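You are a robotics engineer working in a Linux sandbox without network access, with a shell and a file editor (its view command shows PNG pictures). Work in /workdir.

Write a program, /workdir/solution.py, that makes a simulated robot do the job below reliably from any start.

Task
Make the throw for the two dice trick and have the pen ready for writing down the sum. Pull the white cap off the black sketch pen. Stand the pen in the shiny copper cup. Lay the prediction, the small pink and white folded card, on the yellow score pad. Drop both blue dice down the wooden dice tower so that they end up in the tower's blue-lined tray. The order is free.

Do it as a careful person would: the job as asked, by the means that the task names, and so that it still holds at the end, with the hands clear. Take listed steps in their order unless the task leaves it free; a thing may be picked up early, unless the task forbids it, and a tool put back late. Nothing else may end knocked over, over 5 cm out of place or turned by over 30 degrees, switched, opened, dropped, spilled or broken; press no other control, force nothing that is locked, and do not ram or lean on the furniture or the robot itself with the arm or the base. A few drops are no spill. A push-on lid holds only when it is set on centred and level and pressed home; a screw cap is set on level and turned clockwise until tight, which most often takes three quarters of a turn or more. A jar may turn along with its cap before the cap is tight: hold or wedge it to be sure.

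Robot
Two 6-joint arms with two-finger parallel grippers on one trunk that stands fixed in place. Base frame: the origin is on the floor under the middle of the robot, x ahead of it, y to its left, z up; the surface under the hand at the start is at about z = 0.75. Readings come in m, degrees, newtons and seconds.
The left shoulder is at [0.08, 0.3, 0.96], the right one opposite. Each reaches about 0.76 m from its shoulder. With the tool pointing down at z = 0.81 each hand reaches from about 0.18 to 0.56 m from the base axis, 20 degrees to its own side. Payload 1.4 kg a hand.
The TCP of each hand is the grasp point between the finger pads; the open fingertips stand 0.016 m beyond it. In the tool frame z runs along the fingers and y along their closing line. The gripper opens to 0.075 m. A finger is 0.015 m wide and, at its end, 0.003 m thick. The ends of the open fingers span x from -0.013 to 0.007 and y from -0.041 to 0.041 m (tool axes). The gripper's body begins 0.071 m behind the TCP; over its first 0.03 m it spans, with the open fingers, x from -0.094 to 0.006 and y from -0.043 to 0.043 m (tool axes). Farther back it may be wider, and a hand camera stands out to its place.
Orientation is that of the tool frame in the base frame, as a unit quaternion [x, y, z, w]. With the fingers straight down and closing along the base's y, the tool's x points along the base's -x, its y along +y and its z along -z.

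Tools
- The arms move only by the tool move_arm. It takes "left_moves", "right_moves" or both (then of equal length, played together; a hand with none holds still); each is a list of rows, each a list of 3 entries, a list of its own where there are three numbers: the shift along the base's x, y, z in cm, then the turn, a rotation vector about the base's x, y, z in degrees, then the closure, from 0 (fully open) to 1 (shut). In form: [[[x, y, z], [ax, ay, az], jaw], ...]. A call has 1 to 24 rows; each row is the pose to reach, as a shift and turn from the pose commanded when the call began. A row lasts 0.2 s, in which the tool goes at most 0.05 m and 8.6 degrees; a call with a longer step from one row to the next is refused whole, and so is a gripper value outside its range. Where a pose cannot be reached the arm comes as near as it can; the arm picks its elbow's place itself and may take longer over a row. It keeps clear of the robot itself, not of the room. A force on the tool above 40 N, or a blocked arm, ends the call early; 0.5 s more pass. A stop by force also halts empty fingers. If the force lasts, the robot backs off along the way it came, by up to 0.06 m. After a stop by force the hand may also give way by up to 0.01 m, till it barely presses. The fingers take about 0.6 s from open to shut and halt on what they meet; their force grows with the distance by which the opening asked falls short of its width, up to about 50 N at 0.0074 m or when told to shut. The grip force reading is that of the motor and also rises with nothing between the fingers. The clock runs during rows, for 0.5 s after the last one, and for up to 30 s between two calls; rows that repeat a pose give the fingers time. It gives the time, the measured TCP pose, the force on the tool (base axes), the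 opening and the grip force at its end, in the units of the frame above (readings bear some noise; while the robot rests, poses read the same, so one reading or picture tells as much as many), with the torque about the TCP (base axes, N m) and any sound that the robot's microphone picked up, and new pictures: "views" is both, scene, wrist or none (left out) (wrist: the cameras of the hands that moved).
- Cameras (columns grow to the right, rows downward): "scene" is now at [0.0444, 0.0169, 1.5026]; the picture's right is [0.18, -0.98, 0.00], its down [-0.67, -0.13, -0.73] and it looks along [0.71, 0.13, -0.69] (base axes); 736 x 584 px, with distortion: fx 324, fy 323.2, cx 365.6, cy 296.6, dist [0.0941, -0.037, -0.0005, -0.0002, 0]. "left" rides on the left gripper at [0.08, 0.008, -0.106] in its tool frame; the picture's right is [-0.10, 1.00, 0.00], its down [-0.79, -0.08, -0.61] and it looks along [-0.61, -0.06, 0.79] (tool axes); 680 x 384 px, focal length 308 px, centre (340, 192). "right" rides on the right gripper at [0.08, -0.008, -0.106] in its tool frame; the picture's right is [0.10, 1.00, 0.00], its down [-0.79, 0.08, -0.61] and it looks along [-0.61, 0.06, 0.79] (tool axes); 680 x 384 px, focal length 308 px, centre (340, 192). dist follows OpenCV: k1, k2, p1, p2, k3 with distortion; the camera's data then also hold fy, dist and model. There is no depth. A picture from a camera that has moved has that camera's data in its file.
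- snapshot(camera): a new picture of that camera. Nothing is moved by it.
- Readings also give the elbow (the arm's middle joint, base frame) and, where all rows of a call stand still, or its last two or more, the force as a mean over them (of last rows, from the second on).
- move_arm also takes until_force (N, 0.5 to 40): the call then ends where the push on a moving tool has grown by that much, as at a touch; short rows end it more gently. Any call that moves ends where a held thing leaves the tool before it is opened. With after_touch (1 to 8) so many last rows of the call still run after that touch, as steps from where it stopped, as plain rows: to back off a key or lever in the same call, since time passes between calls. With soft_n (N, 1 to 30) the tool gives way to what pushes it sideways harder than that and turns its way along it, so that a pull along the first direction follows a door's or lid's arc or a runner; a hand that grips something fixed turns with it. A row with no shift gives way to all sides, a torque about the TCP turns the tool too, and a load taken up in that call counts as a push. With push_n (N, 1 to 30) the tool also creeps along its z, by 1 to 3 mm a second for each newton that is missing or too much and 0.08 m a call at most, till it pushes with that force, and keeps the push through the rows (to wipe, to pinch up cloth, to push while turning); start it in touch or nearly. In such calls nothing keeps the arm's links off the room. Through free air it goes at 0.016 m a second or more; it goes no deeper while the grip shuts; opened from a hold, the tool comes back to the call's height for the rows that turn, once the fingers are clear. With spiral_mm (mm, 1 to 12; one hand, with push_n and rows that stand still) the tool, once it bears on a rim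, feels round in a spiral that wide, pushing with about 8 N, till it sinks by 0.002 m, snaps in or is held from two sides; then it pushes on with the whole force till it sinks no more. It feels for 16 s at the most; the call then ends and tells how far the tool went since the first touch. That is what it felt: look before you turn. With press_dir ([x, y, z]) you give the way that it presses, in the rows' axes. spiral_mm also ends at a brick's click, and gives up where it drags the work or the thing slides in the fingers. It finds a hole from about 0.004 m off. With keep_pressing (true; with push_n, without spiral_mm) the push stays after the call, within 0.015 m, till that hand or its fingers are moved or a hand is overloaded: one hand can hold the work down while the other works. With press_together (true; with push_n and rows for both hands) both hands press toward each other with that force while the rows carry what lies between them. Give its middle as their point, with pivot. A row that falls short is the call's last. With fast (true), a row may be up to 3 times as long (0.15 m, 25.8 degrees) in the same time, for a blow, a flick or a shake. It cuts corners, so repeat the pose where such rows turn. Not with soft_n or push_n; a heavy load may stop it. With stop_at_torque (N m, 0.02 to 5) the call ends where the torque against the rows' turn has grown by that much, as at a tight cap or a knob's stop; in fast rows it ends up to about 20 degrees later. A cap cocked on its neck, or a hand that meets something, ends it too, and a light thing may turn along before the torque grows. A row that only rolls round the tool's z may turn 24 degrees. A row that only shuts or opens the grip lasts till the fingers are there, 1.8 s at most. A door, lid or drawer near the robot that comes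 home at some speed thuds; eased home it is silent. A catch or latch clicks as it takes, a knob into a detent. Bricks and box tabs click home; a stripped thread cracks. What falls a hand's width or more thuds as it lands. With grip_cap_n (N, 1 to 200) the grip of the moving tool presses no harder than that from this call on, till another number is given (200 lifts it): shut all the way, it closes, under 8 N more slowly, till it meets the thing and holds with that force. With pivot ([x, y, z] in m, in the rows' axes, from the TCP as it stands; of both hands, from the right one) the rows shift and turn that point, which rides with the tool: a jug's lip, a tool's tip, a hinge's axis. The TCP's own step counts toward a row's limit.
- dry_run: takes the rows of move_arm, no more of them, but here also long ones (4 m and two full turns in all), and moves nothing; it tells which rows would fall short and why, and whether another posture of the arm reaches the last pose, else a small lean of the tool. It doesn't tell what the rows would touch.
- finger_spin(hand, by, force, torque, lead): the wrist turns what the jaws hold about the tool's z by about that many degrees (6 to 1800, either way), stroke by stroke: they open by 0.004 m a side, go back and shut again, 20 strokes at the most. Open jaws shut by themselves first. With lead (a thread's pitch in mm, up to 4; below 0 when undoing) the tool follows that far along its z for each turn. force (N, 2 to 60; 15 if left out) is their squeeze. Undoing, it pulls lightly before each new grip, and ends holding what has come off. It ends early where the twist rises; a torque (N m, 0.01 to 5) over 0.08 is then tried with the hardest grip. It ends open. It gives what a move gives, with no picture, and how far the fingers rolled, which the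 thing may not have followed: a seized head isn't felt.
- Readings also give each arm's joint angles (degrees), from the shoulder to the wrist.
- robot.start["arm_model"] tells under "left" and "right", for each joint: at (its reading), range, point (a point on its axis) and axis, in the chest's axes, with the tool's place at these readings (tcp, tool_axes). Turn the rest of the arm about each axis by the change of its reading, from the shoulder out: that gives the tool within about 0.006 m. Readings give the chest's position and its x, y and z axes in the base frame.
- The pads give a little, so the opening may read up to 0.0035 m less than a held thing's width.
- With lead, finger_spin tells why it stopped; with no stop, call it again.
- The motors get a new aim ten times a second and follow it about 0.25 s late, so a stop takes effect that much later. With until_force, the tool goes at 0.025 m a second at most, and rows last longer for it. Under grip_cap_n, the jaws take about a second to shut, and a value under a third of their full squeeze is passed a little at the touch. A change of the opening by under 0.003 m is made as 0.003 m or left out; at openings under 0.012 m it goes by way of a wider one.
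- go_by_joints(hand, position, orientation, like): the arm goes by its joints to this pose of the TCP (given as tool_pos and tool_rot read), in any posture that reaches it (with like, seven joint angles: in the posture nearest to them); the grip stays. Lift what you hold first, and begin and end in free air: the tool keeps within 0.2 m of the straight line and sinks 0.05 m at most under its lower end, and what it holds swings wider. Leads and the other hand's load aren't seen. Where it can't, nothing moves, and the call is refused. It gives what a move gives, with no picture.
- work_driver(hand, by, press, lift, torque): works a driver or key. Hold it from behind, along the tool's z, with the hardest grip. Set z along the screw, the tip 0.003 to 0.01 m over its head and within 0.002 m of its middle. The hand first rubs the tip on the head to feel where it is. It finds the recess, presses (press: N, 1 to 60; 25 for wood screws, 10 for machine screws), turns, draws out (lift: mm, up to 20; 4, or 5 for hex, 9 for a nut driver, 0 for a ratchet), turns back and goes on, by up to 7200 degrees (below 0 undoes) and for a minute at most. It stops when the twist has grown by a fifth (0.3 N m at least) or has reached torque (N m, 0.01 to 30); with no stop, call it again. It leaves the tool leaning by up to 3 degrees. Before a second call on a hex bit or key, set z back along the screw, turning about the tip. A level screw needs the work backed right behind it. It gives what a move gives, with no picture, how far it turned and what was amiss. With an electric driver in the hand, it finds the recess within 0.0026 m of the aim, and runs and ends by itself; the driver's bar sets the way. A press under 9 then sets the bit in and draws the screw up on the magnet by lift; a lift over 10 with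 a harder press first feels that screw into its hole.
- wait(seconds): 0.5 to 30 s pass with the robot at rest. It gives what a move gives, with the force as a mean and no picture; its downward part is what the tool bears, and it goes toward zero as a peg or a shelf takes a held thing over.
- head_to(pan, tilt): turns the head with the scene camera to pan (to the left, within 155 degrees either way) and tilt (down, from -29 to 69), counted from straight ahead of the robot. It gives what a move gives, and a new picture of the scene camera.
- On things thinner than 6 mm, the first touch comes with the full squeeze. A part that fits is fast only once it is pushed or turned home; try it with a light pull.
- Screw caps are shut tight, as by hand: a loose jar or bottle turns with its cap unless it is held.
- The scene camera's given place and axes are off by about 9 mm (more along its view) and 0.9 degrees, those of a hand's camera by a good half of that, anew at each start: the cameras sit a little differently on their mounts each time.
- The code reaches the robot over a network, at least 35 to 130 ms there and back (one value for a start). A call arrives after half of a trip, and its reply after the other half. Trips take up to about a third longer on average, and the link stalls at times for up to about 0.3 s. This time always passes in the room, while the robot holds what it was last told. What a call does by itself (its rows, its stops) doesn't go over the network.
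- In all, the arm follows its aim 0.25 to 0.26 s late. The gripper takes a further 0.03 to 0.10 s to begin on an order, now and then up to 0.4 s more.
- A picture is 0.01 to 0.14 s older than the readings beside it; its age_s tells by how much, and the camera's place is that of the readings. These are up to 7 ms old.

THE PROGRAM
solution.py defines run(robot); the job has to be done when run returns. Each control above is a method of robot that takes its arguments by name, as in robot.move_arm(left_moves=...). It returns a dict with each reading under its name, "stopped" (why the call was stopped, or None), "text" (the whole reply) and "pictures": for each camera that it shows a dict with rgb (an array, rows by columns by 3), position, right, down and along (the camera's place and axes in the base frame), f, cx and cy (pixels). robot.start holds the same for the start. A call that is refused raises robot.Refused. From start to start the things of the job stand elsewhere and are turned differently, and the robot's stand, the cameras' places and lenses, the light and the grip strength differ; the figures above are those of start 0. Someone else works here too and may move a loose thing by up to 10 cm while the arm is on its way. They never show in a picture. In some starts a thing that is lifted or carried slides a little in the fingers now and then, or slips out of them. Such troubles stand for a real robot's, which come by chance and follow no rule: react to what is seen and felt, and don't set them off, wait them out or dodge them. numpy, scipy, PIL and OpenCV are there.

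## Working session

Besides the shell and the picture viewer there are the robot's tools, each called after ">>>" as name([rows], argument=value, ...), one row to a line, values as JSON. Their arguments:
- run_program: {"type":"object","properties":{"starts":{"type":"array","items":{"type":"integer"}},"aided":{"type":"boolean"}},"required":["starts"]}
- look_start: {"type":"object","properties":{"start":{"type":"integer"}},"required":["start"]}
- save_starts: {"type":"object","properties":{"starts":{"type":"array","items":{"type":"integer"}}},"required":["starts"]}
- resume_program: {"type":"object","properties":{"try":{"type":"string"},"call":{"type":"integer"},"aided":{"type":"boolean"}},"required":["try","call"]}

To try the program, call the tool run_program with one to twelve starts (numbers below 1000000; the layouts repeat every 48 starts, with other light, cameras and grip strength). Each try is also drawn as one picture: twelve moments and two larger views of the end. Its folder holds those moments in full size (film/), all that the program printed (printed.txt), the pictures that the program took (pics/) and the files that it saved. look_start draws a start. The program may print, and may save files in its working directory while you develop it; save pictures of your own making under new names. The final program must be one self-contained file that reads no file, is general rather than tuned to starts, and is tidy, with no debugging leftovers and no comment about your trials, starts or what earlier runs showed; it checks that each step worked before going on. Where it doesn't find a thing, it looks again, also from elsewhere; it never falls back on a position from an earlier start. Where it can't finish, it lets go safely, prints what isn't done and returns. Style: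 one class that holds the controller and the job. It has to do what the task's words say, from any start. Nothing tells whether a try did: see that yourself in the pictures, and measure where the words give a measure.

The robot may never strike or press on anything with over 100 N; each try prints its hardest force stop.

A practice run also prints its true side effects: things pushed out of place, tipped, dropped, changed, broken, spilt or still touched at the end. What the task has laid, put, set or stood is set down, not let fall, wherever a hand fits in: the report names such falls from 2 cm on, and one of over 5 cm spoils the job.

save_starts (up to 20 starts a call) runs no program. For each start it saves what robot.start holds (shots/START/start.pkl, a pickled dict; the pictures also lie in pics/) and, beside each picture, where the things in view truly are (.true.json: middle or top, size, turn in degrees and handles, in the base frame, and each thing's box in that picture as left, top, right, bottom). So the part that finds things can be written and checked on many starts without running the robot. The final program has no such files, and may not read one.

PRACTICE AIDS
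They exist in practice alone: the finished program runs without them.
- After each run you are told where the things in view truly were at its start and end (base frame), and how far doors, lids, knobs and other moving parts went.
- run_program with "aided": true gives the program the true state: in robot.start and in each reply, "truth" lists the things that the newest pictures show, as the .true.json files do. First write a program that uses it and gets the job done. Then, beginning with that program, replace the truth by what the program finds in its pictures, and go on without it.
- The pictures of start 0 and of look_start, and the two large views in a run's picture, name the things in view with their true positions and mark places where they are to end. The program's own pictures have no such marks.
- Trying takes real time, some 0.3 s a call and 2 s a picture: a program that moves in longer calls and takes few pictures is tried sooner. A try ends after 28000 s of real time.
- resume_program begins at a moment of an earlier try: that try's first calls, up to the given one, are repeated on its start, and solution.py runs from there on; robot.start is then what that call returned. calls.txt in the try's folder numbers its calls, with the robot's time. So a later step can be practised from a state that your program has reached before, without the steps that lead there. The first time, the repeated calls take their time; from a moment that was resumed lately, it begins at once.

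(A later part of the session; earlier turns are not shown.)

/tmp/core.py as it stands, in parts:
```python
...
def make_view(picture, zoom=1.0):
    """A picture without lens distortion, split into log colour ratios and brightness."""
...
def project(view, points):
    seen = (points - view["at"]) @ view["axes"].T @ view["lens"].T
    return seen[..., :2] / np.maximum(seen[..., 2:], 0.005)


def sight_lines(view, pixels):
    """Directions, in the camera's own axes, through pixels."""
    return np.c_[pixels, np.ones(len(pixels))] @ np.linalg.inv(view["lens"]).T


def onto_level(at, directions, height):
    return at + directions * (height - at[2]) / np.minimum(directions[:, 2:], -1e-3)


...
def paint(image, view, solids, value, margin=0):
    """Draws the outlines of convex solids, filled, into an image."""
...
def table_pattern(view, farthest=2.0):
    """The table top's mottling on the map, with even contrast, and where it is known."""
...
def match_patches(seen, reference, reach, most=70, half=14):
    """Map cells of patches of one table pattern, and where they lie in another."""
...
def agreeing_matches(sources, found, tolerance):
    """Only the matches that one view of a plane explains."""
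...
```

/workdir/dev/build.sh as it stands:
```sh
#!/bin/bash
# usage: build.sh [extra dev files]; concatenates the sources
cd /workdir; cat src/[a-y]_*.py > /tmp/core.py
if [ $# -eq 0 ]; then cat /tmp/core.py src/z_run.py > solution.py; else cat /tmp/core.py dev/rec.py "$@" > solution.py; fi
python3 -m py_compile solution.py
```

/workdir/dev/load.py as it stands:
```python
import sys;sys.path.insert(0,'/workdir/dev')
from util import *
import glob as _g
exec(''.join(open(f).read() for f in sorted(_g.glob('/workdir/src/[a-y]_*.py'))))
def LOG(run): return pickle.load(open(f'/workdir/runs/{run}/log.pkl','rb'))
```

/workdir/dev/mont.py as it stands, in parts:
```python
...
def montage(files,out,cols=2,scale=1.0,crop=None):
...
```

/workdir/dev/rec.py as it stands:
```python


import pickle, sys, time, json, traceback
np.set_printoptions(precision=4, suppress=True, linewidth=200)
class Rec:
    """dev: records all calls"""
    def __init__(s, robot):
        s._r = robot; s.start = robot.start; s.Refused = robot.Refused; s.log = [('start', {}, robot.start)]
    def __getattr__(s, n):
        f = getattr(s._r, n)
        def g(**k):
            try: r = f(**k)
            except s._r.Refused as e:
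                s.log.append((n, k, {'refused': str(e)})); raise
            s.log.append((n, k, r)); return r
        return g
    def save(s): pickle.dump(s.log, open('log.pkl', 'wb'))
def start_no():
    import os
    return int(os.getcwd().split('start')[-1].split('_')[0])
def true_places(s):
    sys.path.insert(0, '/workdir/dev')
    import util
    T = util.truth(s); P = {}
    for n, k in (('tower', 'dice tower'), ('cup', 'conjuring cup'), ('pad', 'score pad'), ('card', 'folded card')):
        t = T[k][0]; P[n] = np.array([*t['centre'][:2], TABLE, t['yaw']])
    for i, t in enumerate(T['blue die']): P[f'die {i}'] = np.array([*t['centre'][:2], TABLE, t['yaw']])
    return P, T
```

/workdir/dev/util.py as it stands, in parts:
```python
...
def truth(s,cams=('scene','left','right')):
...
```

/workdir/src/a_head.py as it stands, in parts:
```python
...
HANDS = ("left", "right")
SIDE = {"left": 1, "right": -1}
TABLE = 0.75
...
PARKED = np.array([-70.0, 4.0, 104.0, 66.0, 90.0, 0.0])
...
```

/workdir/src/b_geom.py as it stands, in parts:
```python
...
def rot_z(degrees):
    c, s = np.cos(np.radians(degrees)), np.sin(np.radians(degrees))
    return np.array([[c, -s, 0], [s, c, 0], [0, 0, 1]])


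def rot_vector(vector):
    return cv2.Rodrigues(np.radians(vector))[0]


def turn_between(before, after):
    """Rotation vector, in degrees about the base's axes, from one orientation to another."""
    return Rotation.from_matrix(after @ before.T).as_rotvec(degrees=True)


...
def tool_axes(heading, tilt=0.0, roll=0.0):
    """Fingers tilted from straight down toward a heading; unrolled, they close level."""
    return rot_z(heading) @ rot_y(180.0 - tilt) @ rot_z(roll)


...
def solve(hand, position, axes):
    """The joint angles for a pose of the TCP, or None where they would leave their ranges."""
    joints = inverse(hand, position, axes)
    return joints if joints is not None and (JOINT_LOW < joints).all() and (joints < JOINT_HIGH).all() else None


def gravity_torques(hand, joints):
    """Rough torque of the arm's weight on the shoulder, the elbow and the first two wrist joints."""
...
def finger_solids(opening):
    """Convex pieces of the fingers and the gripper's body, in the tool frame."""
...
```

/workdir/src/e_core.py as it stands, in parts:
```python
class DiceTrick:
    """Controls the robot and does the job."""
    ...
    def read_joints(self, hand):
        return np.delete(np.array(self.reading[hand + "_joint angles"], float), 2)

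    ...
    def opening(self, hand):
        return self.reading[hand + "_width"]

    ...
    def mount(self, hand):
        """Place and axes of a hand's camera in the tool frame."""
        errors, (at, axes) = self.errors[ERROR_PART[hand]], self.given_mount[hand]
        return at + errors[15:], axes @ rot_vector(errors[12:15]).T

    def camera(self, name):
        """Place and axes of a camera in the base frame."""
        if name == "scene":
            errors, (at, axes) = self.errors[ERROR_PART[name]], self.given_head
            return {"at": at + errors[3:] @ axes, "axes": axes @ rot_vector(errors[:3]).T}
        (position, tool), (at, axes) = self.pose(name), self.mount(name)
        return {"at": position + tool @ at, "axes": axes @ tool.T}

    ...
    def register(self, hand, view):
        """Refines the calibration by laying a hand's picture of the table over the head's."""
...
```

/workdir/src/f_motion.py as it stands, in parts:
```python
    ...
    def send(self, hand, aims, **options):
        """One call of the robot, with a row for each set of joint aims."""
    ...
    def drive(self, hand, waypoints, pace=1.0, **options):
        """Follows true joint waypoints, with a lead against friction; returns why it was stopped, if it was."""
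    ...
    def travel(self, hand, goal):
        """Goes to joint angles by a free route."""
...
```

```bash
cd /workdir; cat > /tmp/a.py <<'E'
exec(open('/workdir/dev/load.py').read())
L=LOG('009_start1');V=pickle.load(open('runs/009_start1/views.pkl','rb'))
class R0: start=L[0][2]
d=DiceTrick(R0);pic=[r for n,k,r in L if n=='head_to'][0]['pictures']['scene']
d.backdrop=make_view(pic,2.0);d.given_head=d.backdrop['at'],d.backdrop['axes']
ims=[]
for i,(n,k,r) in enumerate(L):
    if n=='snapshot':
        h=k['camera'];p=r['pictures'][h]
        view=make_view(p);at,axes=d.mount(h)
        paint(view["valid"], {"at": at, "axes": axes, "lens": view["lens"]}, finger_solids(d.opening(h)), 0, 4)
        d.play[h]*=0;c0=d.camera(h);n=d.register(h,view);c1=d.camera(h)
        seen,known=agreeing_matches(*match_patches(table_pattern(view,0.42),table_pattern(d.backdrop.update(d.camera('scene')) or d.backdrop),6),1.2)
        e=(seen-known)[:,:2]*1e3 if len(seen) else np.zeros((1,2))
        print(i,h,n,'shift',((c1['at']-c0['at'])*1e3).round(1),turn_between(c0['axes'].T,c1['axes'].T).round(2),'res',e.mean(0).round(1),e.std(0).round(1),d.play[h].round(2))
        if i in(44,48,50,54): ims.append(p['rgb'][...,::-1].copy())
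    else: d.reading=r
montage(ims,'view/a.png',2)
E
python3 /tmp/a.py
```

```text
7 left 70 shift [-2.2  0.2  4.9] [-2.44  0.95  1.08] res [0. 0.] [0.6 0.7] [-0.02  0.    0.    0.02 -0.04  0.  ]
9 left 68 shift [-3.   8.2  1.8] [ 0.35  0.61 -0.47] res [-0.1  0.1] [0.5 0.7] [-0.06 -0.02 -0.02 -0.    0.07 -0.  ]
11 left 70 shift [-0.3  2.5  0.8] [ 0.2   0.14 -0.08] res [ 0.  -0.1] [0.8 0.7] [-0.06 -0.    0.    0.02  0.12 -0.04]
15 left 53 shift [ 2.  -0.1  1.6] [ 0.65  0.21 -0.46] res [ 0.8 -0.1] [2.1 1.6] [ 0.09 -0.    0.    0.06  0.   -0.24]
17 left 54 shift [-0.7  0.  -1.2] [ 0.64  0.06 -0.24] res [-0.2  0.1] [1.1 0.8] [ 0.1   0.04  0.05  0.07  0.14 -0.27]
21 left 64 shift [ 0.4 -0.3 -0.4] [-0.05  0.   -0.1 ] res [0.2 0.2] [0.5 0.6] [ 0.04  0.02  0.01 -0.02 -0.03 -0.05]
23 left 68 shift [ 0.8  0.1 -0.5] [ 0.01 -0.12  0.07] res [-0.  -0.1] [0.7 0.6] [-0.04  0.01 -0.02 -0.08  0.05  0.02]
27 left 62 shift [ 0.8  4.1 -1.7] [0.75 0.27 0.14] res [-0.  -0.2] [0.7 0.9] [-0.14  0.25  0.23  0.16  0.29 -0.1 ]
29 left 61 shift [ 0.4  2.5 -2.2] [ 0.63  0.09 -0.01] res [-0.1 -0.2] [0.7 0.8] [-0.12  0.22  0.2   0.08  0.32 -0.18]
33 left 67 shift [-0.6 -0.7 -1.6] [ 0.31 -0.   -0.21] res [0. 0.] [0.8 1. ] [ 0.12  0.13  0.11 -0.03  0.18 -0.08]
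35 left 65 shift [-1.1  0.4 -1.3] [0.4  0.07 0.02] res [-0. -0.] [0.7 0.8] [ 0.    0.12  0.14  0.07  0.22 -0.01]
40 right 70 shift [ 1.  -2.5  9.6] [-0.03  2.65  0.96] res [ 0.1 -0. ] [1.  0.9] [ 0.    0.01 -0.01  0.04  0.01 -0.01]
42 right 68 shift [-1.8 -2.1  7.2] [-0.85  0.11 -0.11] res [ 0.1 -0. ] [0.8 0.8] [-0.01 -0.01  0.01  0.09  0.03 -0.05]
44 right 68 shift [ 0.7 -1.8  1.3] [-0.18  0.1   0.08] res [0.  0.1] [0.7 0.9] [-0.05 -0.03 -0.01  0.07  0.11 -0.09]
48 right 68 shift [-11.   -7.5 -16.5] [-3.8   3.73  0.19] res [0.9 1. ] [1.5 1. ] [-0.05  0.85  0.92  1.29 -0.26  0.1 ]
50 right 62 shift [10.3 10.8 11.6] [ 3.94 -3.38  0.87] res [-0.7 -0.7] [1.5 1.5] [ 0.12 -0.95 -1.1  -1.54 -0.04 -0.2 ]
54 right 20 shift [-2.6  2.5 -1. ] [0.97 0.26 0.14] res [ 0.  -0.4] [0.7 0.6] [ 0.13 -0.01 -0.    0.05 -0.32  0.14]
56 right 15 shift [-0.3  2.2  0.4] [ 0.71 -0.17 -0.03] res [-0.1 -0.4] [1.  1.6] [ 0.08 -0.06 -0.06 -0.07 -0.28  0.28]
60 right 0 shift [0. 0. 0.] [-0.  0. -0.] res [0. 0.] [0. 0.] [0. 0. 0. 0. 0. 0.]
62 right 0 shift [0. 0. 0.] [-0. -0. -0.] res [0. 0.] [0. 0.] [0. 0. 0. 0. 0. 0.]
```

View /workdir/view/a.png

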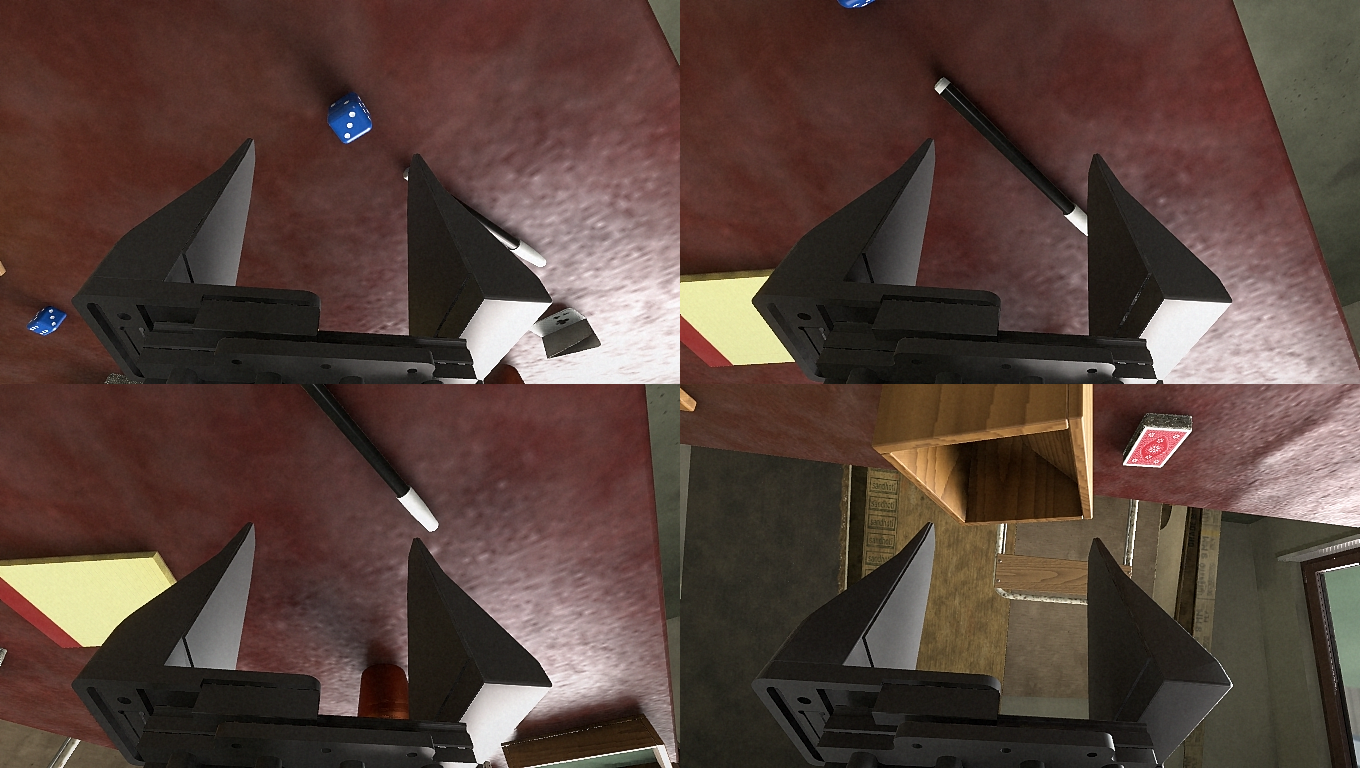

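```bash
cd /workdir; cat > /tmp/a.py <<'E'
exec(open('/workdir/dev/load.py').read())
L=LOG('009_start1');V=pickle.load(open('runs/009_start1/views.pkl','rb'))
class R0: start=L[0][2]
d=DiceTrick(R0);pic=[r for n,k,r in L if n=='head_to'][0]['pictures']['scene']
d.backdrop=make_view(pic,2.0);d.backdrop.update(V['head']);ref=table_pattern(d.backdrop)
T=truth(1)
for v in V['views']:
    i=v['call'];h=v['hand'];p=L[i][2]['pictures'][h];view=make_view(p);g=dict(view);view.update(at=v['at'],axes=v['axes'])
    d.reading=L[i-1][2]
    seen,known=agreeing_matches(*match_patches(table_pattern(view,0.42),ref,8),1.2)
    if not len(seen): continue
    uv=project(view,seen)
    f=lambda x:(onto_level(view['at']+x[3:],sight_lines(view,uv)@view['axes']@rot_vector(x[:3]).T,TABLE)-known)[:,:2].ravel()*1e3
    x=least_squares(f,np.zeros(6),x_scale=[1,1,1,.003,.003,.003]).x
    A=view['axes']@rot_vector(x[:3]).T;at=view['at']+x[3:]
    q=d.read_joints(h);S=rot_z(-SIDE[h]*q[0])
    print(i,h[0],q,'rot',(turn_between(g['axes'].T,A.T)@S).round(1),'shift',((at-g['at'])@S*1e3).round(0),'tau',gravity_torques(h,q).round(2),'rms',f(x).std().round(1))
E
python3 /tmp/a.py; sed -n 44,52p runs/009_start1/calls.txt | cut -c1-400
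```

```text
7 l [ -7.   17.2 115.6  56.2  86.   23. ] rot [-2.8  2.4 -0.3] shift [-4. 10.  3.] tau [ 6.56  4.1  -0.2   0.02] rms 0.6
9 l [ 4.  46.9 52.8 70.3 92.  -0.3] rot [-2.1  3.2 -1.1] shift [-6. 13.  1.] tau [11.2   5.13  0.22 -0.01] rms 0.6
11 l [ 4.8 48.7 55.2 65.7 92.   0.8] rot [-2.   3.1 -1.1] shift [-7. 13.  1.] tau [11.39  5.15  0.23 -0.01] rms 0.7
15 l [26.7 59.9 59.5 17.4 92.4  1.8] rot [-0.1  3.9 -2.2] shift [-9. 13. -3.] tau [12.8   5.6   0.87 -0.01] rms 0.9
17 l [26.6 66.7 50.3 19.1 91.9  2.2] rot [ 0.1  3.7 -1.9] shift [-9. 11. -5.] tau [13.3   5.67  0.88 -0.01] rms 0.8
21 l [11.8 39.4 88.1 49.6 91.7 19.9] rot [-2.   3.1 -1. ] shift [-8. 10.  3.] tau [ 9.84  4.57  0.06 -0.01] rms 0.7
23 l [12.  41.1 91.2 44.7 91.9 20. ] rot [-2.   3.1 -0.9] shift [-7. 11.  3.] tau [ 9.85  4.39  0.07 -0.01] rms 0.7
27 l [49.2 60.3 48.2 60.3 92.1  2. ] rot [-0.6  4.  -1.1] shift [-9. 11. -3.] tau [12.37  5.15  0.25 -0.01] rms 0.9
29 l [49.4 62.4 49.8 56.  91.3  2. ] rot [-1.7  4.2 -1.8] shift [-9. 16. -2.] tau [12.49  5.12  0.26 -0.01] rms 0.7
33 l [38.7 50.7 70.  56.8 92.   2.2] rot [-1.3  3.5 -1. ] shift [-8. 10. -2.] tau [11.2   4.76  0.06 -0.01] rms 0.7
35 l [38.7 52.  72.3 52.7 91.6  2.2] rot [-1.2  3.5 -1. ] shift [-8. 11. -0.] tau [11.22  4.67  0.07 -0.01] rms 0.7
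40 r [ -7.2  16.6 116.5  56.   86.   22.6] rot [-0.3  3.8  1.2] shift [ 4.  1. 12.] tau [ 6.46  4.09 -0.2   0.02] rms 0.5
42 r [34.3 45.3 76.4 54.5 89.7  0.8] rot [-1.1  4.2  0.9] shift [ 0. -0. 14.] tau [10.67  4.76  0.08  0.  ] rms 0.8
44 r [34.8 48.3 78.2 49.7 89.   1. ] rot [-1.1  4.1  1.1] shift [-1. -2. 14.] tau [10.83  4.62  0.08  0.01] rms 0.9
48 r [46.  72.7 25.8 76.6 89.1  1. ] rot [-1.1 10.7  0.8] shift [-16.  -1.  -5.] tau [12.95  5.01  0.11  0.01] rms 0.6
50 r [45.6 67.5 37.  66.9 88.9  0.7] rot [-1.6  2.9  1.1] shift [-1.  2. 16.] tau [12.79  5.11  0.19  0.01] rms 0.8
54 r [ 3.9 38.2 47.3 50.4 89.   1.5] rot [0.5 4.  0.8] shift [-13.  -7.  -4.] tau [10.69  5.55  0.88  0.  ] rms 0.5
56 r [ 3.2 42.3 45.4 47.9 89.5  0.6] rot [-1.1  6.1 -1.8] shift [-19.  12.  23.] tau [11.21  5.61  0.89  0.  ] rms 0.6
44 61.7 s snapshot
45 62.9 s move_arm
46 63.9 s move_arm
47 65.9 s move_arm
48 66.0 s snapshot
49 67.6 s move_arm
50 67.7 s snapshot
51 69.5 s move_arm
52 70.5 s move_arm
```

```bash
cd /workdir; cat > dev/exp5.py <<'E'
def run(robot):
    robot = Rec(robot)
    try:
        d = DiceTrick(robot); s = start_no(); P, T = true_places(s); d.places = P
        for h in HANDS:
            d.drive(h, [solve(h, np.array([0.27, 0.3*SIDE[h], 0.93]), tool_axes(0)), PARKED])
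        d.reading = robot.head_to(pan=0, tilt=55); pic = d.reading['pictures']['scene']
        d.backdrop = make_view(pic, 2.0); d.given_head = d.backdrop['at'], d.backdrop['axes']; ref = table_pattern(d.backdrop)
        def meas(h, tag, p=None):
            p = p or robot.snapshot(camera=h)['pictures'][h]
            view = make_view(p); g = dict(view)
            for reach, tol in ((32, 4), (6, 1.2)):
                seen, known = agreeing_matches(*match_patches(table_pattern(view, 0.42), ref, reach), tol)
                if not len(seen): print(tag, 'none'); return
                uv = project(view, seen)
                f = lambda x: (onto_level(view['at']+x[3:], sight_lines(view, uv)@view['axes']@rot_vector(x[:3]).T, TABLE)-known)[:, :2].ravel()*1e3
                x = least_squares(f, np.zeros(6), x_scale=[1, 1, 1, .003, .003, .003]).x
                view['axes'] = view['axes']@rot_vector(x[:3]).T; view['at'] = view['at']+x[3:]
            q = d.read_joints(h); S = rot_z(-SIDE[h]*q[0])
            print(tag, h[0], q, 'rot', (turn_between(g['axes'].T, view['axes'].T)@S).round(1), 'shift', ((view['at']-g['at'])@S*1e3).round(0), 'age', p['age_s'])
        h = 'right'
        d.travel(h, np.array([34.8, 48.3, 78.2, 49.7, 89, 1])); meas(h, 'a')
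        d.travel(h, np.array([46, 72.7, 25.8, 76.6, 89, 1])); meas(h, 'b'); meas(h, 'b')
        d.reading = robot.wait(seconds=2); meas(h, 'b wait')
        for e in (35, 45, 35, 30, 25, 20, 16, 20, 30):
            d.drive(h, [np.array([46, 72.7-(e-25.8)*0.5, e, 70-(e-25.8)*0.5, 89, 1])]); meas(h, f'e{e}')
            d.send(h, [d.aim[h]], views='wrist'); meas(h, '   still', d.reading['pictures'][h])
        d.travel(h, PARKED)
    finally:
        robot.save()
E
dev/build.sh dev/exp5.py
```

```text
(no output)
```

>>> run_program(starts=[1])

```text
start 1: the program ran to its end; ended at 48 s after 39 calls; force stops 2, the hardest at 40 N; side effects: none; picture: runs/010_start1/film.png
truly, at the start (base frame, m): black sketch pen middle [0.395, 0.044, 0.755], turned -85.0 degrees; copper cup top [0.523, 0.268, 0.754], turned 41.0 degrees; folded card middle [0.425, 0.218, 0.75], turned -178.0 degrees; score pad middle [0.648, 0.022, 0.754], turned -123.0 degrees; blue die middle [0.395, -0.07, 0.759], turned 75.0 degrees; dice tower middle [0.677, -0.336, 0.865], turned 23.0 degrees; blue die middle [0.715, -0.148, 0.759], turned -17.0 degrees; folded card leaf middle [0.425, 0.225, 0.764], turned to 0.3 degrees (shut -50.0, open 120.0); conjuring cup middle [0.523, 0.268, 0.79], turned 41.0 degrees; pen cap middle [0.39, 0.101, 0.755], turned -85.0 degrees; dice drawer middle [0.479, 0.5, 0.643], slid to 0.0 (shut 0.0, open 0.3); white die middle [0.585, 0.595, 0.758], turned -40.0 degrees; paper drawer middle [0.479, -0.6, 0.643], slid to 0.0 (shut 0.0, open 0.3); white die middle [0.55, 0.65, 0.758], turned -78.0 degrees; dice tray middle [0.395, 0.685, 0.769], turned -88.0 degrees; white die middle [0.615, 0.65, 0.758], turned -110.0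 degrees
truly, at the end (base frame, m): black sketch pen middle [0.395, 0.044, 0.755], turned -85.0 degrees; copper cup top [0.523, 0.268, 0.754], turned 41.0 degrees; folded card middle [0.425, 0.218, 0.75], turned -178.0 degrees; score pad middle [0.648, 0.022, 0.754], turned -123.0 degrees; blue die middle [0.395, -0.07, 0.759], turned 75.0 degrees; dice tower middle [0.677, -0.336, 0.865], turned 23.0 degrees; blue die middle [0.715, -0.148, 0.759], turned -17.0 degrees; dice tray middle [0.395, 0.685, 0.769], turned -88.0 degrees; white die middle [0.55, 0.65, 0.758], turned -78.0 degrees; dice drawer middle [0.479, 0.5, 0.643], slid to 0.0 (shut 0.0, open 0.3)
truly, parts that move: folded card leaf turns from -50 (shut) to 120 (open) degrees: 0.3 at the start, 0.3 to 0.3 on the way, 0.3 at the end; dice drawer slides from 0 (shut) to 300 (open) mm: 0 at the start, 0 to 0 on the way, 0 at the end; paper drawer slides from 0 (shut) to 300 (open) mm: 0 at the start, 0 to 0 on the way, 0 at the end; card box tongue turns from 0 (shut) to 95 (open) degrees: -7 at the start, -7 to -7 on the way, -7 at the end
a r [35.1 47.2 78.7 49.1 88.8  1.5] rot [-1.3  4.2  2.5] shift [ 9. -7. 18.] age 0.029
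b r [45.9 70.6 27.5 74.9 89.1  1. ] rot [-1.4 10.   2.2] shift [-7. -6. -1.] age 0.038
b r [45.9 70.6 27.5 74.9 89.1  1. ] rot [-1.5  9.5  2.1] shift [-8. -5.  0.] age 0.018
b wait r [45.9 71.8 26.4 76.  89.1  1. ] rot [-1.4  4.2  2.1] shift [-0. -5. 14.] age 0.042
e35 r [45.9 68.5 32.6 66.  88.9  1. ] rot [-2.   4.6  1.8] shift [ 4. -4. 15.] age 0.044
   still r [45.9 68.4 33.2 66.  88.9  1. ] rot [-1.8  4.5  2. ] shift [ 3. -5. 14.] age 0.013
e45 r [46.  62.8 44.  60.4 89.1  0.9] rot [-1.7  4.4  2. ] shift [ 5. -4. 14.] age 0.026
   still r [46.  62.8 44.3 60.4 89.1  0.9] rot [-1.9  4.7  1.9] shift [ 5. -3. 15.] age 0.022
e35 r [46.  68.  34.5 65.5 88.9  1. ] rot [-2.   5.3  1.9] shift [ 3. -4. 13.] age 0.017
   still r [46.  68.  33.9 65.6 88.9  1. ] rot [-1.8  4.6  2.1] shift [ 4. -4. 15.] age 0.033
e30 r [46.  69.5 30.5 67.4 89.1  1. ] rot [-1.9  4.7  2. ] shift [ 2. -4. 15.] age 0.026
   still r [46.  69.6 30.5 67.4 89.   1. ] rot [-1.9  4.6  1.9] shift [ 2. -3. 15.] age 0.032
e25 r [46.  71.1 27.9 68.6 89.   0.9] rot [-1.8  4.6  2.1] shift [-1. -4. 13.] age 0.031
   still r [46.  71.1 27.4 68.7 89.   1. ] rot [-1.9  4.5  2. ] shift [-1. -4. 14.] age 0.037
e20 r [46.  73.1 22.7 70.5 89.   0.9] rot [-1.4  4.4  2.2] shift [-17.  -6.   2.] age 0.029
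   still r [46.  73.2 24.7 71.2 89.   1. ] rot [-1.7  4.3  2.1] shift [-5. -4. 13.] age 0.045
e16 r [46.1 76.9 24.4 74.2 88.9  0.9] rot [-1.6  4.1  2.3] shift [-5. -5. 12.] age 0.024
   still r [46.  76.9 23.9 74.2 88.9  0.9] rot [-1.5  4.3  2.2] shift [-4. -5. 12.] age 0.017
e20 r [45.9 73.9 24.6 72.6 89.1  1.2] rot [-1.8  3.5  2.5] shift [-4. -2. 15.] age 0.045
   still r [45.9 73.3 27.1 70.5 89.1  1.2] rot [-1.7  3.8  2.2] shift [ 0. -3. 14.] age 0.041
e30 r [46.1 67.9 33.  65.  89.1  0.9] rot [-1.7  4.6  2. ] shift [ 3. -4. 13.] age 0.014
   still r [46.1 67.9 33.  65.  89.1  0.9] rot [-1.9  4.8  1.9] shift [ 3. -3. 14.] age 0.016
```

```bash
cd /workdir; cat > /tmp/a.py <<'E'
exec(open('/workdir/dev/load.py').read())
L=LOG('010_start1');h='right'
for i,(n,k,r) in enumerate(L):
    if n=='snapshot':
        p=r['pictures'][h];print(i,'snap',p['position'],p['along'],r['taken'])
    elif i>3: print(i,n,r['time'],len(k.get('right_moves',[])),r[h+'_joint angles'],r[h+'_tool_pos'],r[h+'_force'],r['stopped'])
print(np.array([np.r_[a,b] for a,b,c in L[6][1]['right_moves']]).round(2))
E
python3 /tmp/a.py
```

```text
4 move_arm 14.2 22 [35.1, 47.2, 0.0, 78.7, 49.1, 88.8, 1.5] [0.4047, -0.0524, 0.801] [0.5, 0.8, 1.2] None
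5 snap [ 0.3354 -0.1109  0.8991] [ 0.5186  0.4367 -0.735 ] 
6 move_arm 16.4 6 [45.9, 70.6, 0.0, 27.5, 74.9, 89.1, 1.0] [0.4093, 0.0654, 0.8285] [-8.7, -9.4, -0.6] None
7 snap [ 0.3503 -0.0073  0.9255] [ 0.446   0.5498 -0.7063] 
8 snap [ 0.3495 -0.0086  0.9197] [ 0.4325  0.5364 -0.7247] 
9 wait 19.5 0 [45.9, 71.8, 0.0, 26.4, 76.0, 89.1, 1.0] [0.4072, 0.0635, 0.8237] [-5.1, -6.9, -0.7] None
10 snap [ 0.3494 -0.0085  0.9203] [ 0.4333  0.5368 -0.724 ] 
11 move_arm 21.4 4 [45.9, 68.5, 0.0, 32.6, 66.0, 88.9, 1.0] [0.4245, 0.0821, 0.8246] [3.4, 3.9, 1.1] None
12 snap [0.3586 0.0018 0.9087] [ 0.4867  0.5964 -0.6384] 
13 move_arm 22.4 1 [45.9, 68.4, 0.0, 33.2, 66.0, 88.9, 1.0] [0.4231, 0.081, 0.8225] [7.1, 5.8, 1.1] None
14 move_arm 23.6 2 [46.0, 62.8, 0.0, 44.0, 60.4, 89.1, 0.9] [0.4166, 0.0743, 0.8232] [7.7, 7.5, 0.6] None
15 snap [ 0.3516 -0.0055  0.9084] [ 0.4894  0.5977 -0.6351] 
16 move_arm 24.6 1 [46.0, 62.8, 0.0, 44.3, 60.4, 89.1, 0.9] [0.4155, 0.0732, 0.8215] [6.5, 6.2, 1.9] None
17 move_arm 26.0 3 [46.0, 68.0, 0.0, 34.5, 65.5, 88.9, 1.0] [0.4209, 0.0797, 0.8204] [-8.4, -9.6, -1.4] None
18 snap [0.3566 0.0007 0.907 ] [ 0.4815  0.5924 -0.646 ] 
19 move_arm 27.0 1 [46.0, 68.0, 0.0, 33.9, 65.6, 88.9, 1.0] [0.4225, 0.0814, 0.8232] [-7.3, -7.3, -2.0] None
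20 move_arm 28.2 2 [46.0, 69.5, 0.0, 30.5, 67.4, 89.1, 1.0] [0.4245, 0.0825, 0.8242] [-0.3, -0.1, 0.6] None
21 snap [0.3593 0.0029 0.9098] [ 0.487   0.5946 -0.6398] 
22 move_arm 29.2 1 [46.0, 69.6, 0.0, 30.5, 67.4, 89.0, 1.0] [0.4244, 0.0825, 0.824] [-1.3, -2.4, 0.0] None
23 move_arm 30.2 1 [46.0, 71.1, 0.0, 27.9, 68.6, 89.0, 0.9] [0.4254, 0.0838, 0.8225] [-8.2, -9.0, -0.9] None
24 snap [0.3602 0.0042 0.9085] [ 0.4858  0.5939 -0.6413] 
25 move_arm 31.3 1 [46.0, 71.1, 0.0, 27.4, 68.7, 89.0, 1.0] [0.4263, 0.085, 0.8246] [-5.9, -6.8, -0.6] None
26 move_arm 32.4 2 [46.0, 73.1, 0.0, 22.7, 70.5, 89.0, 0.9] [0.43, 0.0887, 0.8279] [-5.9, -5.9, -0.3] None
27 snap [0.3629 0.0071 0.9111] [ 0.4918  0.6    -0.6309] 
28 move_arm 33.5 1 [46.0, 73.2, 0.0, 24.7, 71.2, 89.0, 1.0] [0.4228, 0.0811, 0.8182] [-16.9, -17.9, -2.5] None
29 move_arm 34.7 3 [46.1, 76.9, 0.0, 24.4, 74.2, 88.9, 0.9] [0.4069, 0.0654, 0.7874] [-9.6, -10.6, -4.1] stopped in row 3 (right hand): the force on the tool passed its limit at 40 N (the readings are from after the stop); the commanded pose is now the measured one
30 snap [ 0.3521 -0.004   0.8878] [ 0.4226  0.5314 -0.7342] 
31 move_arm 35.8 1 [46.0, 76.9, 0.0, 23.9, 74.2, 88.9, 0.9] [0.4086, 0.0672, 0.79] [-2.2, -3.7, -3.0] None
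32 move_arm 37.7 4 [45.9, 73.9, 0.0, 24.6, 72.6, 89.1, 1.2] [0.4184, 0.0748, 0.8122] [-0.3, -0.1, -2.7] stopped in row 4 (right hand): the force on the tool passed its limit at 40 N (the readings are from after the stop); the commanded pose is now the measured one
33 snap [ 0.3575 -0.0004  0.9008] [ 0.463   0.5629 -0.6847] 
34 move_arm 38.9 1 [45.9, 73.3, 0.0, 27.1, 70.5, 89.1, 1.2] [0.4189, 0.0751, 0.8068] [9.7, 9.7, -2.1] None
35 move_arm 40.2 3 [46.1, 67.9, 0.0, 33.0, 65.0, 89.1, 0.9] [0.4266, 0.0861, 0.8284] [5.5, 5.6, 0.6] None
36 snap [0.3604 0.0047 0.9109] [ 0.4981  0.608  -0.6182] 
37 move_arm 41.3 1 [46.1, 67.9, 0.0, 33.0, 65.0, 89.1, 0.9] [0.4265, 0.0861, 0.8283] [5.5, 4.2, 0.4] None
38 move_arm 44.8 13 [-5.3, 13.9, 0.0, 87.3, 53.6, 90.4, 4.9] [0.4566, -0.3339, 0.9914] [7.9, 0.2, 2.8] None
39 move_arm 47.8 12 [-68.8, 1.2, 0.0, 104.6, 65.3, 90.5, 1.1] [0.1572, -0.5531, 0.9704] [2.4, -3.3, 0.4] None
[[ 0.34  0.79  0.6   0.1  -0.81  0.81]
 [ 1.37  4.57  1.37  0.22 -1.04  4.05]
 [ 1.43  8.48  2.11  0.36 -1.29  7.8 ]
 [ 0.87 10.57  2.48  0.46 -1.45 10.13]
 [ 0.41 11.53  2.65  0.52 -1.53 11.34]
 [ 0.25 11.81  2.69  0.53 -1.55 11.71]]
```

```bash
cd /workdir; cat > /tmp/a.py <<'E'
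exec(open('/workdir/dev/load.py').read())
L=LOG('010_start1');h='right'
ims=[L[i][2]['pictures'][h]['rgb'][...,::-1].copy() for i in(7,8,10,24,27,28)]
montage(ims,'view/a.png',3,0.7)
print(L[8][2]['text']);print(L[6][2]['text'])
E
python3 /tmp/a.py; head -14 runs/010_start1/calls.txt
```

```text
taken
time: 16.4
left_tool_pos: [0.1534, 0.5569, 0.9634]
left_tool_rot: [-0.574, 0.817, 0.03, 0.046]
left_force: [0.3, -0.5, 0.0]
left_ft_torque: [0.02, 0.05, 0.02]
left_width: 0.075
left_gripper_force: 0.0
left_joint angles: [-70.1, 4.1, 0.0, 103.4, 66.2, 89.8, 0.1]
left_elbow: [0.073, 0.337, 1.2229]
right_tool_pos: [0.4093, 0.0654, 0.8285]
right_tool_rot: [-0.382, 0.922, 0.032, 0.053]
right_force: [-8.7, -9.4, -0.6]
right_ft_torque: [0.11, -0.05, 0.01]
right_width: 0.075
right_gripper_force: 0.2
right_joint angles: [45.9, 70.6, 0.0, 27.5, 74.9, 89.1, 1.0]
right_elbow: [0.247, -0.1069, 1.0481]
right joints allow a turn about the tool's z of: [120.0, -120.0]
chest position: [-0.0, -0.0001, 0.96]
chest axes: [[1.0, 0.0, 0.0], [0.0, 1.0, 0.0], [0.0, 0.0, 1.0]]
head pan, tilt: [0.0, 55.0]
1 3.8 s move_arm
2 7.6 s move_arm
3 8.9 s head_to
4 14.2 s move_arm
5 14.3 s snapshot
6 16.4 s move_arm
7 16.5 s snapshot
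8 16.7 s snapshot
9 19.5 s wait
10 19.6 s snapshot
11 21.4 s move_arm
12 21.5 s snapshot
13 22.4 s move_arm
14 23.6 s move_arm
```

View /workdir/view/a.png

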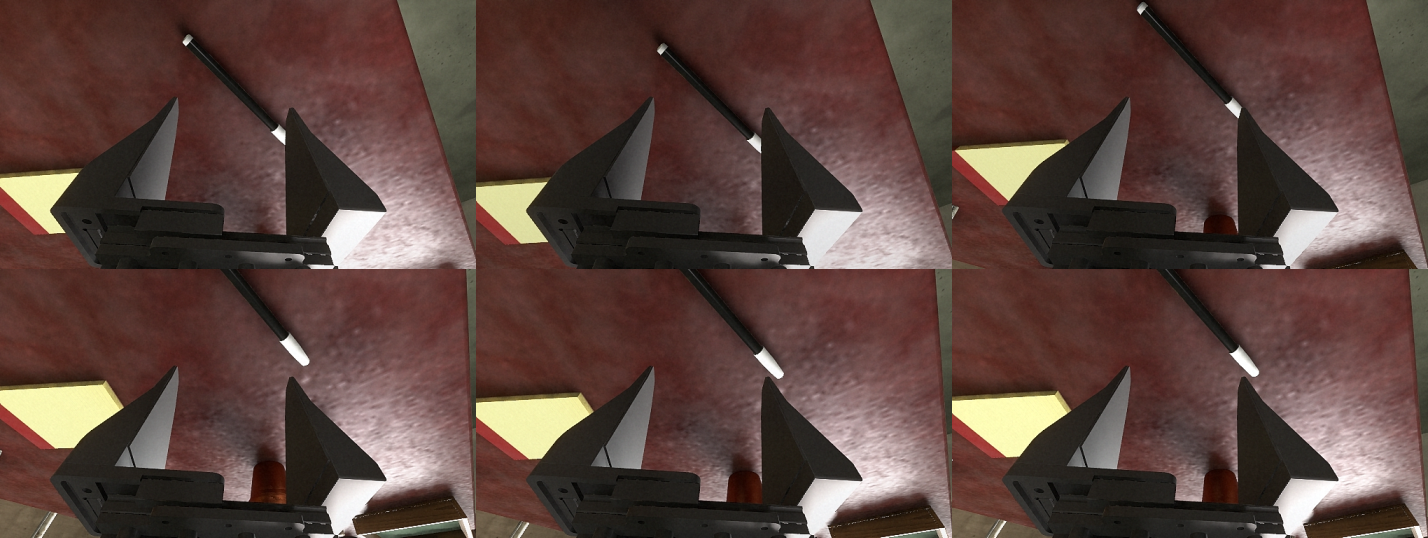

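```bash
cd /workdir; python3 - <<'E'
s=open('dev/exp5.py').read()
a=s.index("        h = 'right'");b=s.index("    finally")
s=s[:a]+'''        h = 'right'
        def series(n):
            ps = []
            for k in range(n):
                ps.append(robot.snapshot(camera=h)['pictures'][h]); time.sleep(0.2)
            for p in ps: meas(h, '  t %s %s' % (p['position'], p['along'][2].round(3)), p)
        d.travel(h, np.array([34.8, 48.3, 78.2, 49.7, 89, 1]))
        d.travel(h, np.array([46, 72.7, 25.8, 76.6, 89, 1])); series(7)
        d.travel(h, np.array([34.8, 48.3, 78.2, 49.7, 89, 1]))
        d.drive(h, [np.array([46, 72.7, 25.8, 76.6, 89, 1])], pace=0.3); series(3)
        d.travel(h, PARKED)
        h = 'left'
        d.travel(h, np.array([30, 55, 60, 20, 90, 0.]))
        for e in (40, 32, 28, 26, 24, 22, 20, 18, 24, 32):
            st = d.drive(h, [np.array([30, 55+(60-e)*0.5, e, 20+(60-e)*0.5, 90, 0])], pace=0.1); meas(h, f'e{e}')
            d.send(h, [d.aim[h]]*3, views='wrist'); meas(h, '   still', d.reading['pictures'][h]); print('        ', d.reading['left_tool_pos'], d.reading['left_force'], st)
        d.travel(h, PARKED)
'''+s[b:]
open('dev/exp5.py','w').write(s)
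E
dev/build.sh dev/exp5.py
```

```text
(no output)
```

>>> run_program(starts=[1])

```text
start 1: the program ran to its end; ended at 76 s after 53 calls; force stops 0; side effects: none; picture: runs/011_start1/film.png
truly, at the start (base frame, m): black sketch pen middle [0.395, 0.044, 0.755], turned -85.0 degrees; copper cup top [0.523, 0.268, 0.754], turned 41.0 degrees; folded card middle [0.425, 0.218, 0.75], turned -178.0 degrees; score pad middle [0.648, 0.022, 0.754], turned -123.0 degrees; blue die middle [0.395, -0.07, 0.759], turned 75.0 degrees; dice tower middle [0.677, -0.336, 0.865], turned 23.0 degrees; blue die middle [0.715, -0.148, 0.759], turned -17.0 degrees; folded card leaf middle [0.425, 0.225, 0.764], turned to 0.3 degrees (shut -50.0, open 120.0); conjuring cup middle [0.523, 0.268, 0.79], turned 41.0 degrees; pen cap middle [0.39, 0.101, 0.755], turned -85.0 degrees; dice drawer middle [0.479, 0.5, 0.643], slid to 0.0 (shut 0.0, open 0.3); white die middle [0.585, 0.595, 0.758], turned -40.0 degrees; paper drawer middle [0.479, -0.6, 0.643], slid to 0.0 (shut 0.0, open 0.3); white die middle [0.55, 0.65, 0.758], turned -78.0 degrees; dice tray middle [0.395, 0.685, 0.769], turned -88.0 degrees; white die middle [0.615, 0.65, 0.758], turned -110.0 degrees
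truly, at the end (base frame, m): black sketch pen middle [0.395, 0.044, 0.755], turned -85.0 degrees; copper cup top [0.523, 0.268, 0.754], turned 41.0 degrees; folded card middle [0.425, 0.218, 0.75], turned -178.0 degrees; score pad middle [0.648, 0.022, 0.754], turned -123.0 degrees; blue die middle [0.395, -0.07, 0.759], turned 75.0 degrees; dice tower middle [0.677, -0.336, 0.865], turned 23.0 degrees; blue die middle [0.715, -0.148, 0.759], turned -17.0 degrees; dice tray middle [0.395, 0.685, 0.769], turned -88.0 degrees
truly, parts that move: folded card leaf turns from -50 (shut) to 120 (open) degrees: 0.3 at the start, 0.3 to 0.3 on the way, 0.3 at the end; dice drawer slides from 0 (shut) to 300 (open) mm: 0 at the start, 0 to 0 on the way, 0 at the end; paper drawer slides from 0 (shut) to 300 (open) mm: 0 at the start, 0 to 0 on the way, 0 at the end; number nine tile turns from 0 (shut) to 118 (open) degrees: -0 at the start, -0 to -0 on the way, -0 at the end; card box tongue turns from 0 (shut) to 95 (open) degrees: -7 at the start, -7 to -7 on the way, -7 at the end; card box flap turns from 0 (shut) to 90 (open) degrees: 37 at the start, 37 to 37 on the way, 37 at the end
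238] -0.715 r [45.8 70.9 27.5 75.5 88.6  1.2] rot [-1.6  4.3  2.2] shift [ 0. -5. 15.] age 0.028
e40 l [30.  64.1 40.  29.7 90.1  0.1] rot [ 0.3  3.6 -0.6] shift [-3. 29. -3.] age 0.039
   still l [30.1 64.1 39.9 29.7 90.1  0.1] rot [ 0.3  3.6 -0.4] shift [-2. 28. -3.] age 0.042
         [0.6252, -0.0271, 0.8763] [-7.8, 5.2, -0.7] None
e32 l [29.9 68.1 31.9 33.5 90.  -0.1] rot [ 0.3  3.6 -0.7] shift [-3. 27. -3.] age 0.024
   still l [29.9 68.1 31.9 33.5 90.  -0.1] rot [ 0.4  3.6 -0.5] shift [-3. 26. -4.] age 0.029
         [0.6329, -0.0291, 0.8775] [-7.5, 4.3, 0.2] None
e28 l [30.  69.8 28.5 35.1 90.   0.1] rot [ 0.3  3.5 -0.5] shift [-5. 28. -5.] age 0.041
   still l [30.  69.8 28.5 35.1 90.   0.1] rot [ 0.4  3.4 -0.5] shift [-5. 28. -5.] age 0.024
         [0.6342, -0.0324, 0.8782] [-7.1, 4.1, -0.6] None
e26 l [30.  71.5 25.3 37.  90.   0. ] rot [ 0.3  3.7 -0.5] shift [-7. 28. -3.] age 0.029
   still l [30.  71.5 25.3 37.  90.   0. ] rot [ 0.2  3.8 -0.8] shift [-7. 29. -3.] age 0.041
         [0.6348, -0.0317, 0.8762] [-9.3, 4.6, -0.3] None
e24 l [30.  72.6 23.4 37.8 90.   0. ] rot [ 0.2  3.8 -0.7] shift [-8. 29. -4.] age 0.037
   still l [30.  72.6 23.2 37.9 90.   0. ] rot [ 0.3  3.7 -0.7] shift [-8. 28. -4.] age 0.043
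         [0.6358, -0.0324, 0.8754] [-0.8, 0.5, 1.3] None
e22 l [30.  72.6 23.3 37.9 90.   0. ] rot [ 0.3  3.6 -0.7] shift [-8. 28. -4.] age 0.035
   still l [30.  72.7 23.3 37.9 90.   0. ] rot [ 0.3  3.6 -0.5] shift [-8. 27. -5.] age 0.027
         [0.6357, -0.0324, 0.8752] [-1.1, 0.5, -0.2] None
e20 l [30.  72.6 23.  38.1 90.   0. ] rot [ 0.4  3.5 -0.4] shift [-8. 27. -5.] age 0.04
   still l [30.  72.6 23.  38.1 90.   0. ] rot [ 0.3  3.6 -0.5] shift [-8. 28. -5.] age 0.042
         [0.6359, -0.0326, 0.8766] [-5.5, 3.3, -0.7] None
e18 l [30.  72.9 22.  38.7 90.   0. ] rot [ 0.2  3.7 -0.7] shift [-9. 29. -4.] age 0.048
   still l [30.  72.9 22.  38.7 90.   0. ] rot [ 0.3  3.6 -0.7] shift [-9. 29. -4.] age 0.04
         [0.636, -0.0331, 0.8789] [-5.5, 2.9, 0.6] None
e24 l [30.  72.9 23.9 38.3 90.  -0.1] rot [ 0.2  3.7 -0.5] shift [-8. 28. -6.] age 0.032
   still l [30.  72.9 23.9 38.3 90.  -0.1] rot [ 0.2  3.7 -0.3] shift [-8. 27. -5.] age 0.047
         [0.6322, -0.0309, 0.8663] [5.6, -3.5, -0.3] None
e32 l [30.  68.6 32.  33.8 89.9  0.1] rot [ 0.2  3.7 -0.7] shift [-4. 29. -4.] age 0.029
   still l [30.  68.6 32.1 33.8 89.9  0.1] rot [ 0.2  3.7 -0.7] shift [-4. 28. -5.] age 0.035
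         [0.6295, -0.0299, 0.8701] [9.5, -5.5, 0.8] None
```

```bash
cd /workdir; head -10 runs/011_start1/printed.txt; cat > /tmp/a.py <<'E'
exec(open('/workdir/dev/load.py').read())
L=LOG('011_start1');h='right'
for i,(n,k,r) in enumerate(L[:20]):
    if n=='move_arm' and i>3: print(i,n,r['time'],len(k.get('right_moves',[])),r[h+'_joint angles'],r[h+'_tool_pos'],r[h+'_force'],r['stopped'])
E
python3 /tmp/a.py
```

```text
  t [ 0.3503 -0.0071  0.9251] -0.707 r [45.9 70.9 27.  75.  89.   1. ] rot [-1.5 10.2  2.3] shift [-8. -5. -1.] age 0.021
  t [ 0.3475 -0.0104  0.9194] -0.734 r [45.9 70.9 27.  75.  89.   1. ] rot [-1.6  8.3  2.2] shift [-4. -4.  5.] age 0.028
  t [ 0.3479 -0.0097  0.9198] -0.73 r [45.9 70.9 27.  75.  89.   1. ] rot [-1.4  6.7  2.1] shift [-2. -6.  9.] age 0.027
  t [ 0.3479 -0.0096  0.9195] -0.73 r [45.9 70.9 27.  75.  89.   1. ] rot [-1.4  5.   2.2] shift [ 1. -5. 14.] age 0.014
  t [ 0.3487 -0.009   0.9208] -0.724 r [45.9 70.9 27.  75.  89.   1. ] rot [-1.6  4.2  2. ] shift [ 1. -5. 15.] age 0.024
  t [ 0.3487 -0.0089  0.9208] -0.724 r [45.9 70.9 27.  75.  89.   1. ] rot [-1.6  4.3  2.1] shift [ 1. -5. 15.] age 0.043
  t [ 0.3487 -0.0089  0.9208] -0.724 r [45.9 70.9 27.  75.  89.   1. ] rot [-1.6  4.2  2.1] shift [ 1. -5. 15.] age 0.03
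  t [ 0.349  -0.0087  0.9228] -0.72 r [45.8 70.9 27.5 75.5 88.6  1.2] rot [-1.5  6.2  2.2] shift [-2. -6. 10.] age 0.032
  t [ 0.3489 -0.0087  0.9227] -0.72 r [45.8 70.9 27.5 75.5 88.6  1.2] rot [-1.5  4.3  2.2] shift [ 1. -6. 15.] age 0.018
  t [ 0.3498 -0.0082  0.9238] -0.715 r [45.8 70.9 27.5 75.5 88.6  1.2] rot [-1.6  4.3  2.2] shift [ 0. -5. 15.] age 0.028
4 move_arm 14.3 22 [35.1, 47.5, 0.0, 78.1, 49.7, 88.7, 1.5] [0.4046, -0.0519, 0.8013] [0.0, -0.3, 2.0] None
5 move_arm 16.1 6 [45.9, 70.9, 0.0, 27.0, 75.0, 89.0, 1.0] [0.4095, 0.0663, 0.8282] [-7.6, -9.2, -0.1] None
13 move_arm 21.1 6 [34.8, 48.5, 0.0, 76.7, 50.4, 89.2, 0.7] [0.4093, -0.054, 0.7998] [6.3, 4.1, -0.6] None
14 move_arm 24.4 13 [45.8, 70.9, 0.0, 27.5, 75.5, 88.6, 1.2] [0.4071, 0.0634, 0.8266] [-9.0, -8.9, -0.9] None
18 move_arm 29.0 13 [-11.5, 21.5, 0.0, 84.2, 67.3, 90.2, -15.9] [0.4062, -0.3836, 0.9532] [6.7, -1.9, 2.0] None
19 move_arm 32.0 12 [-70.2, 3.8, 0.0, 103.8, 65.7, 89.8, -0.3] [0.1533, -0.5574, 0.9628] [0.8, 0.0, -0.5] None
```

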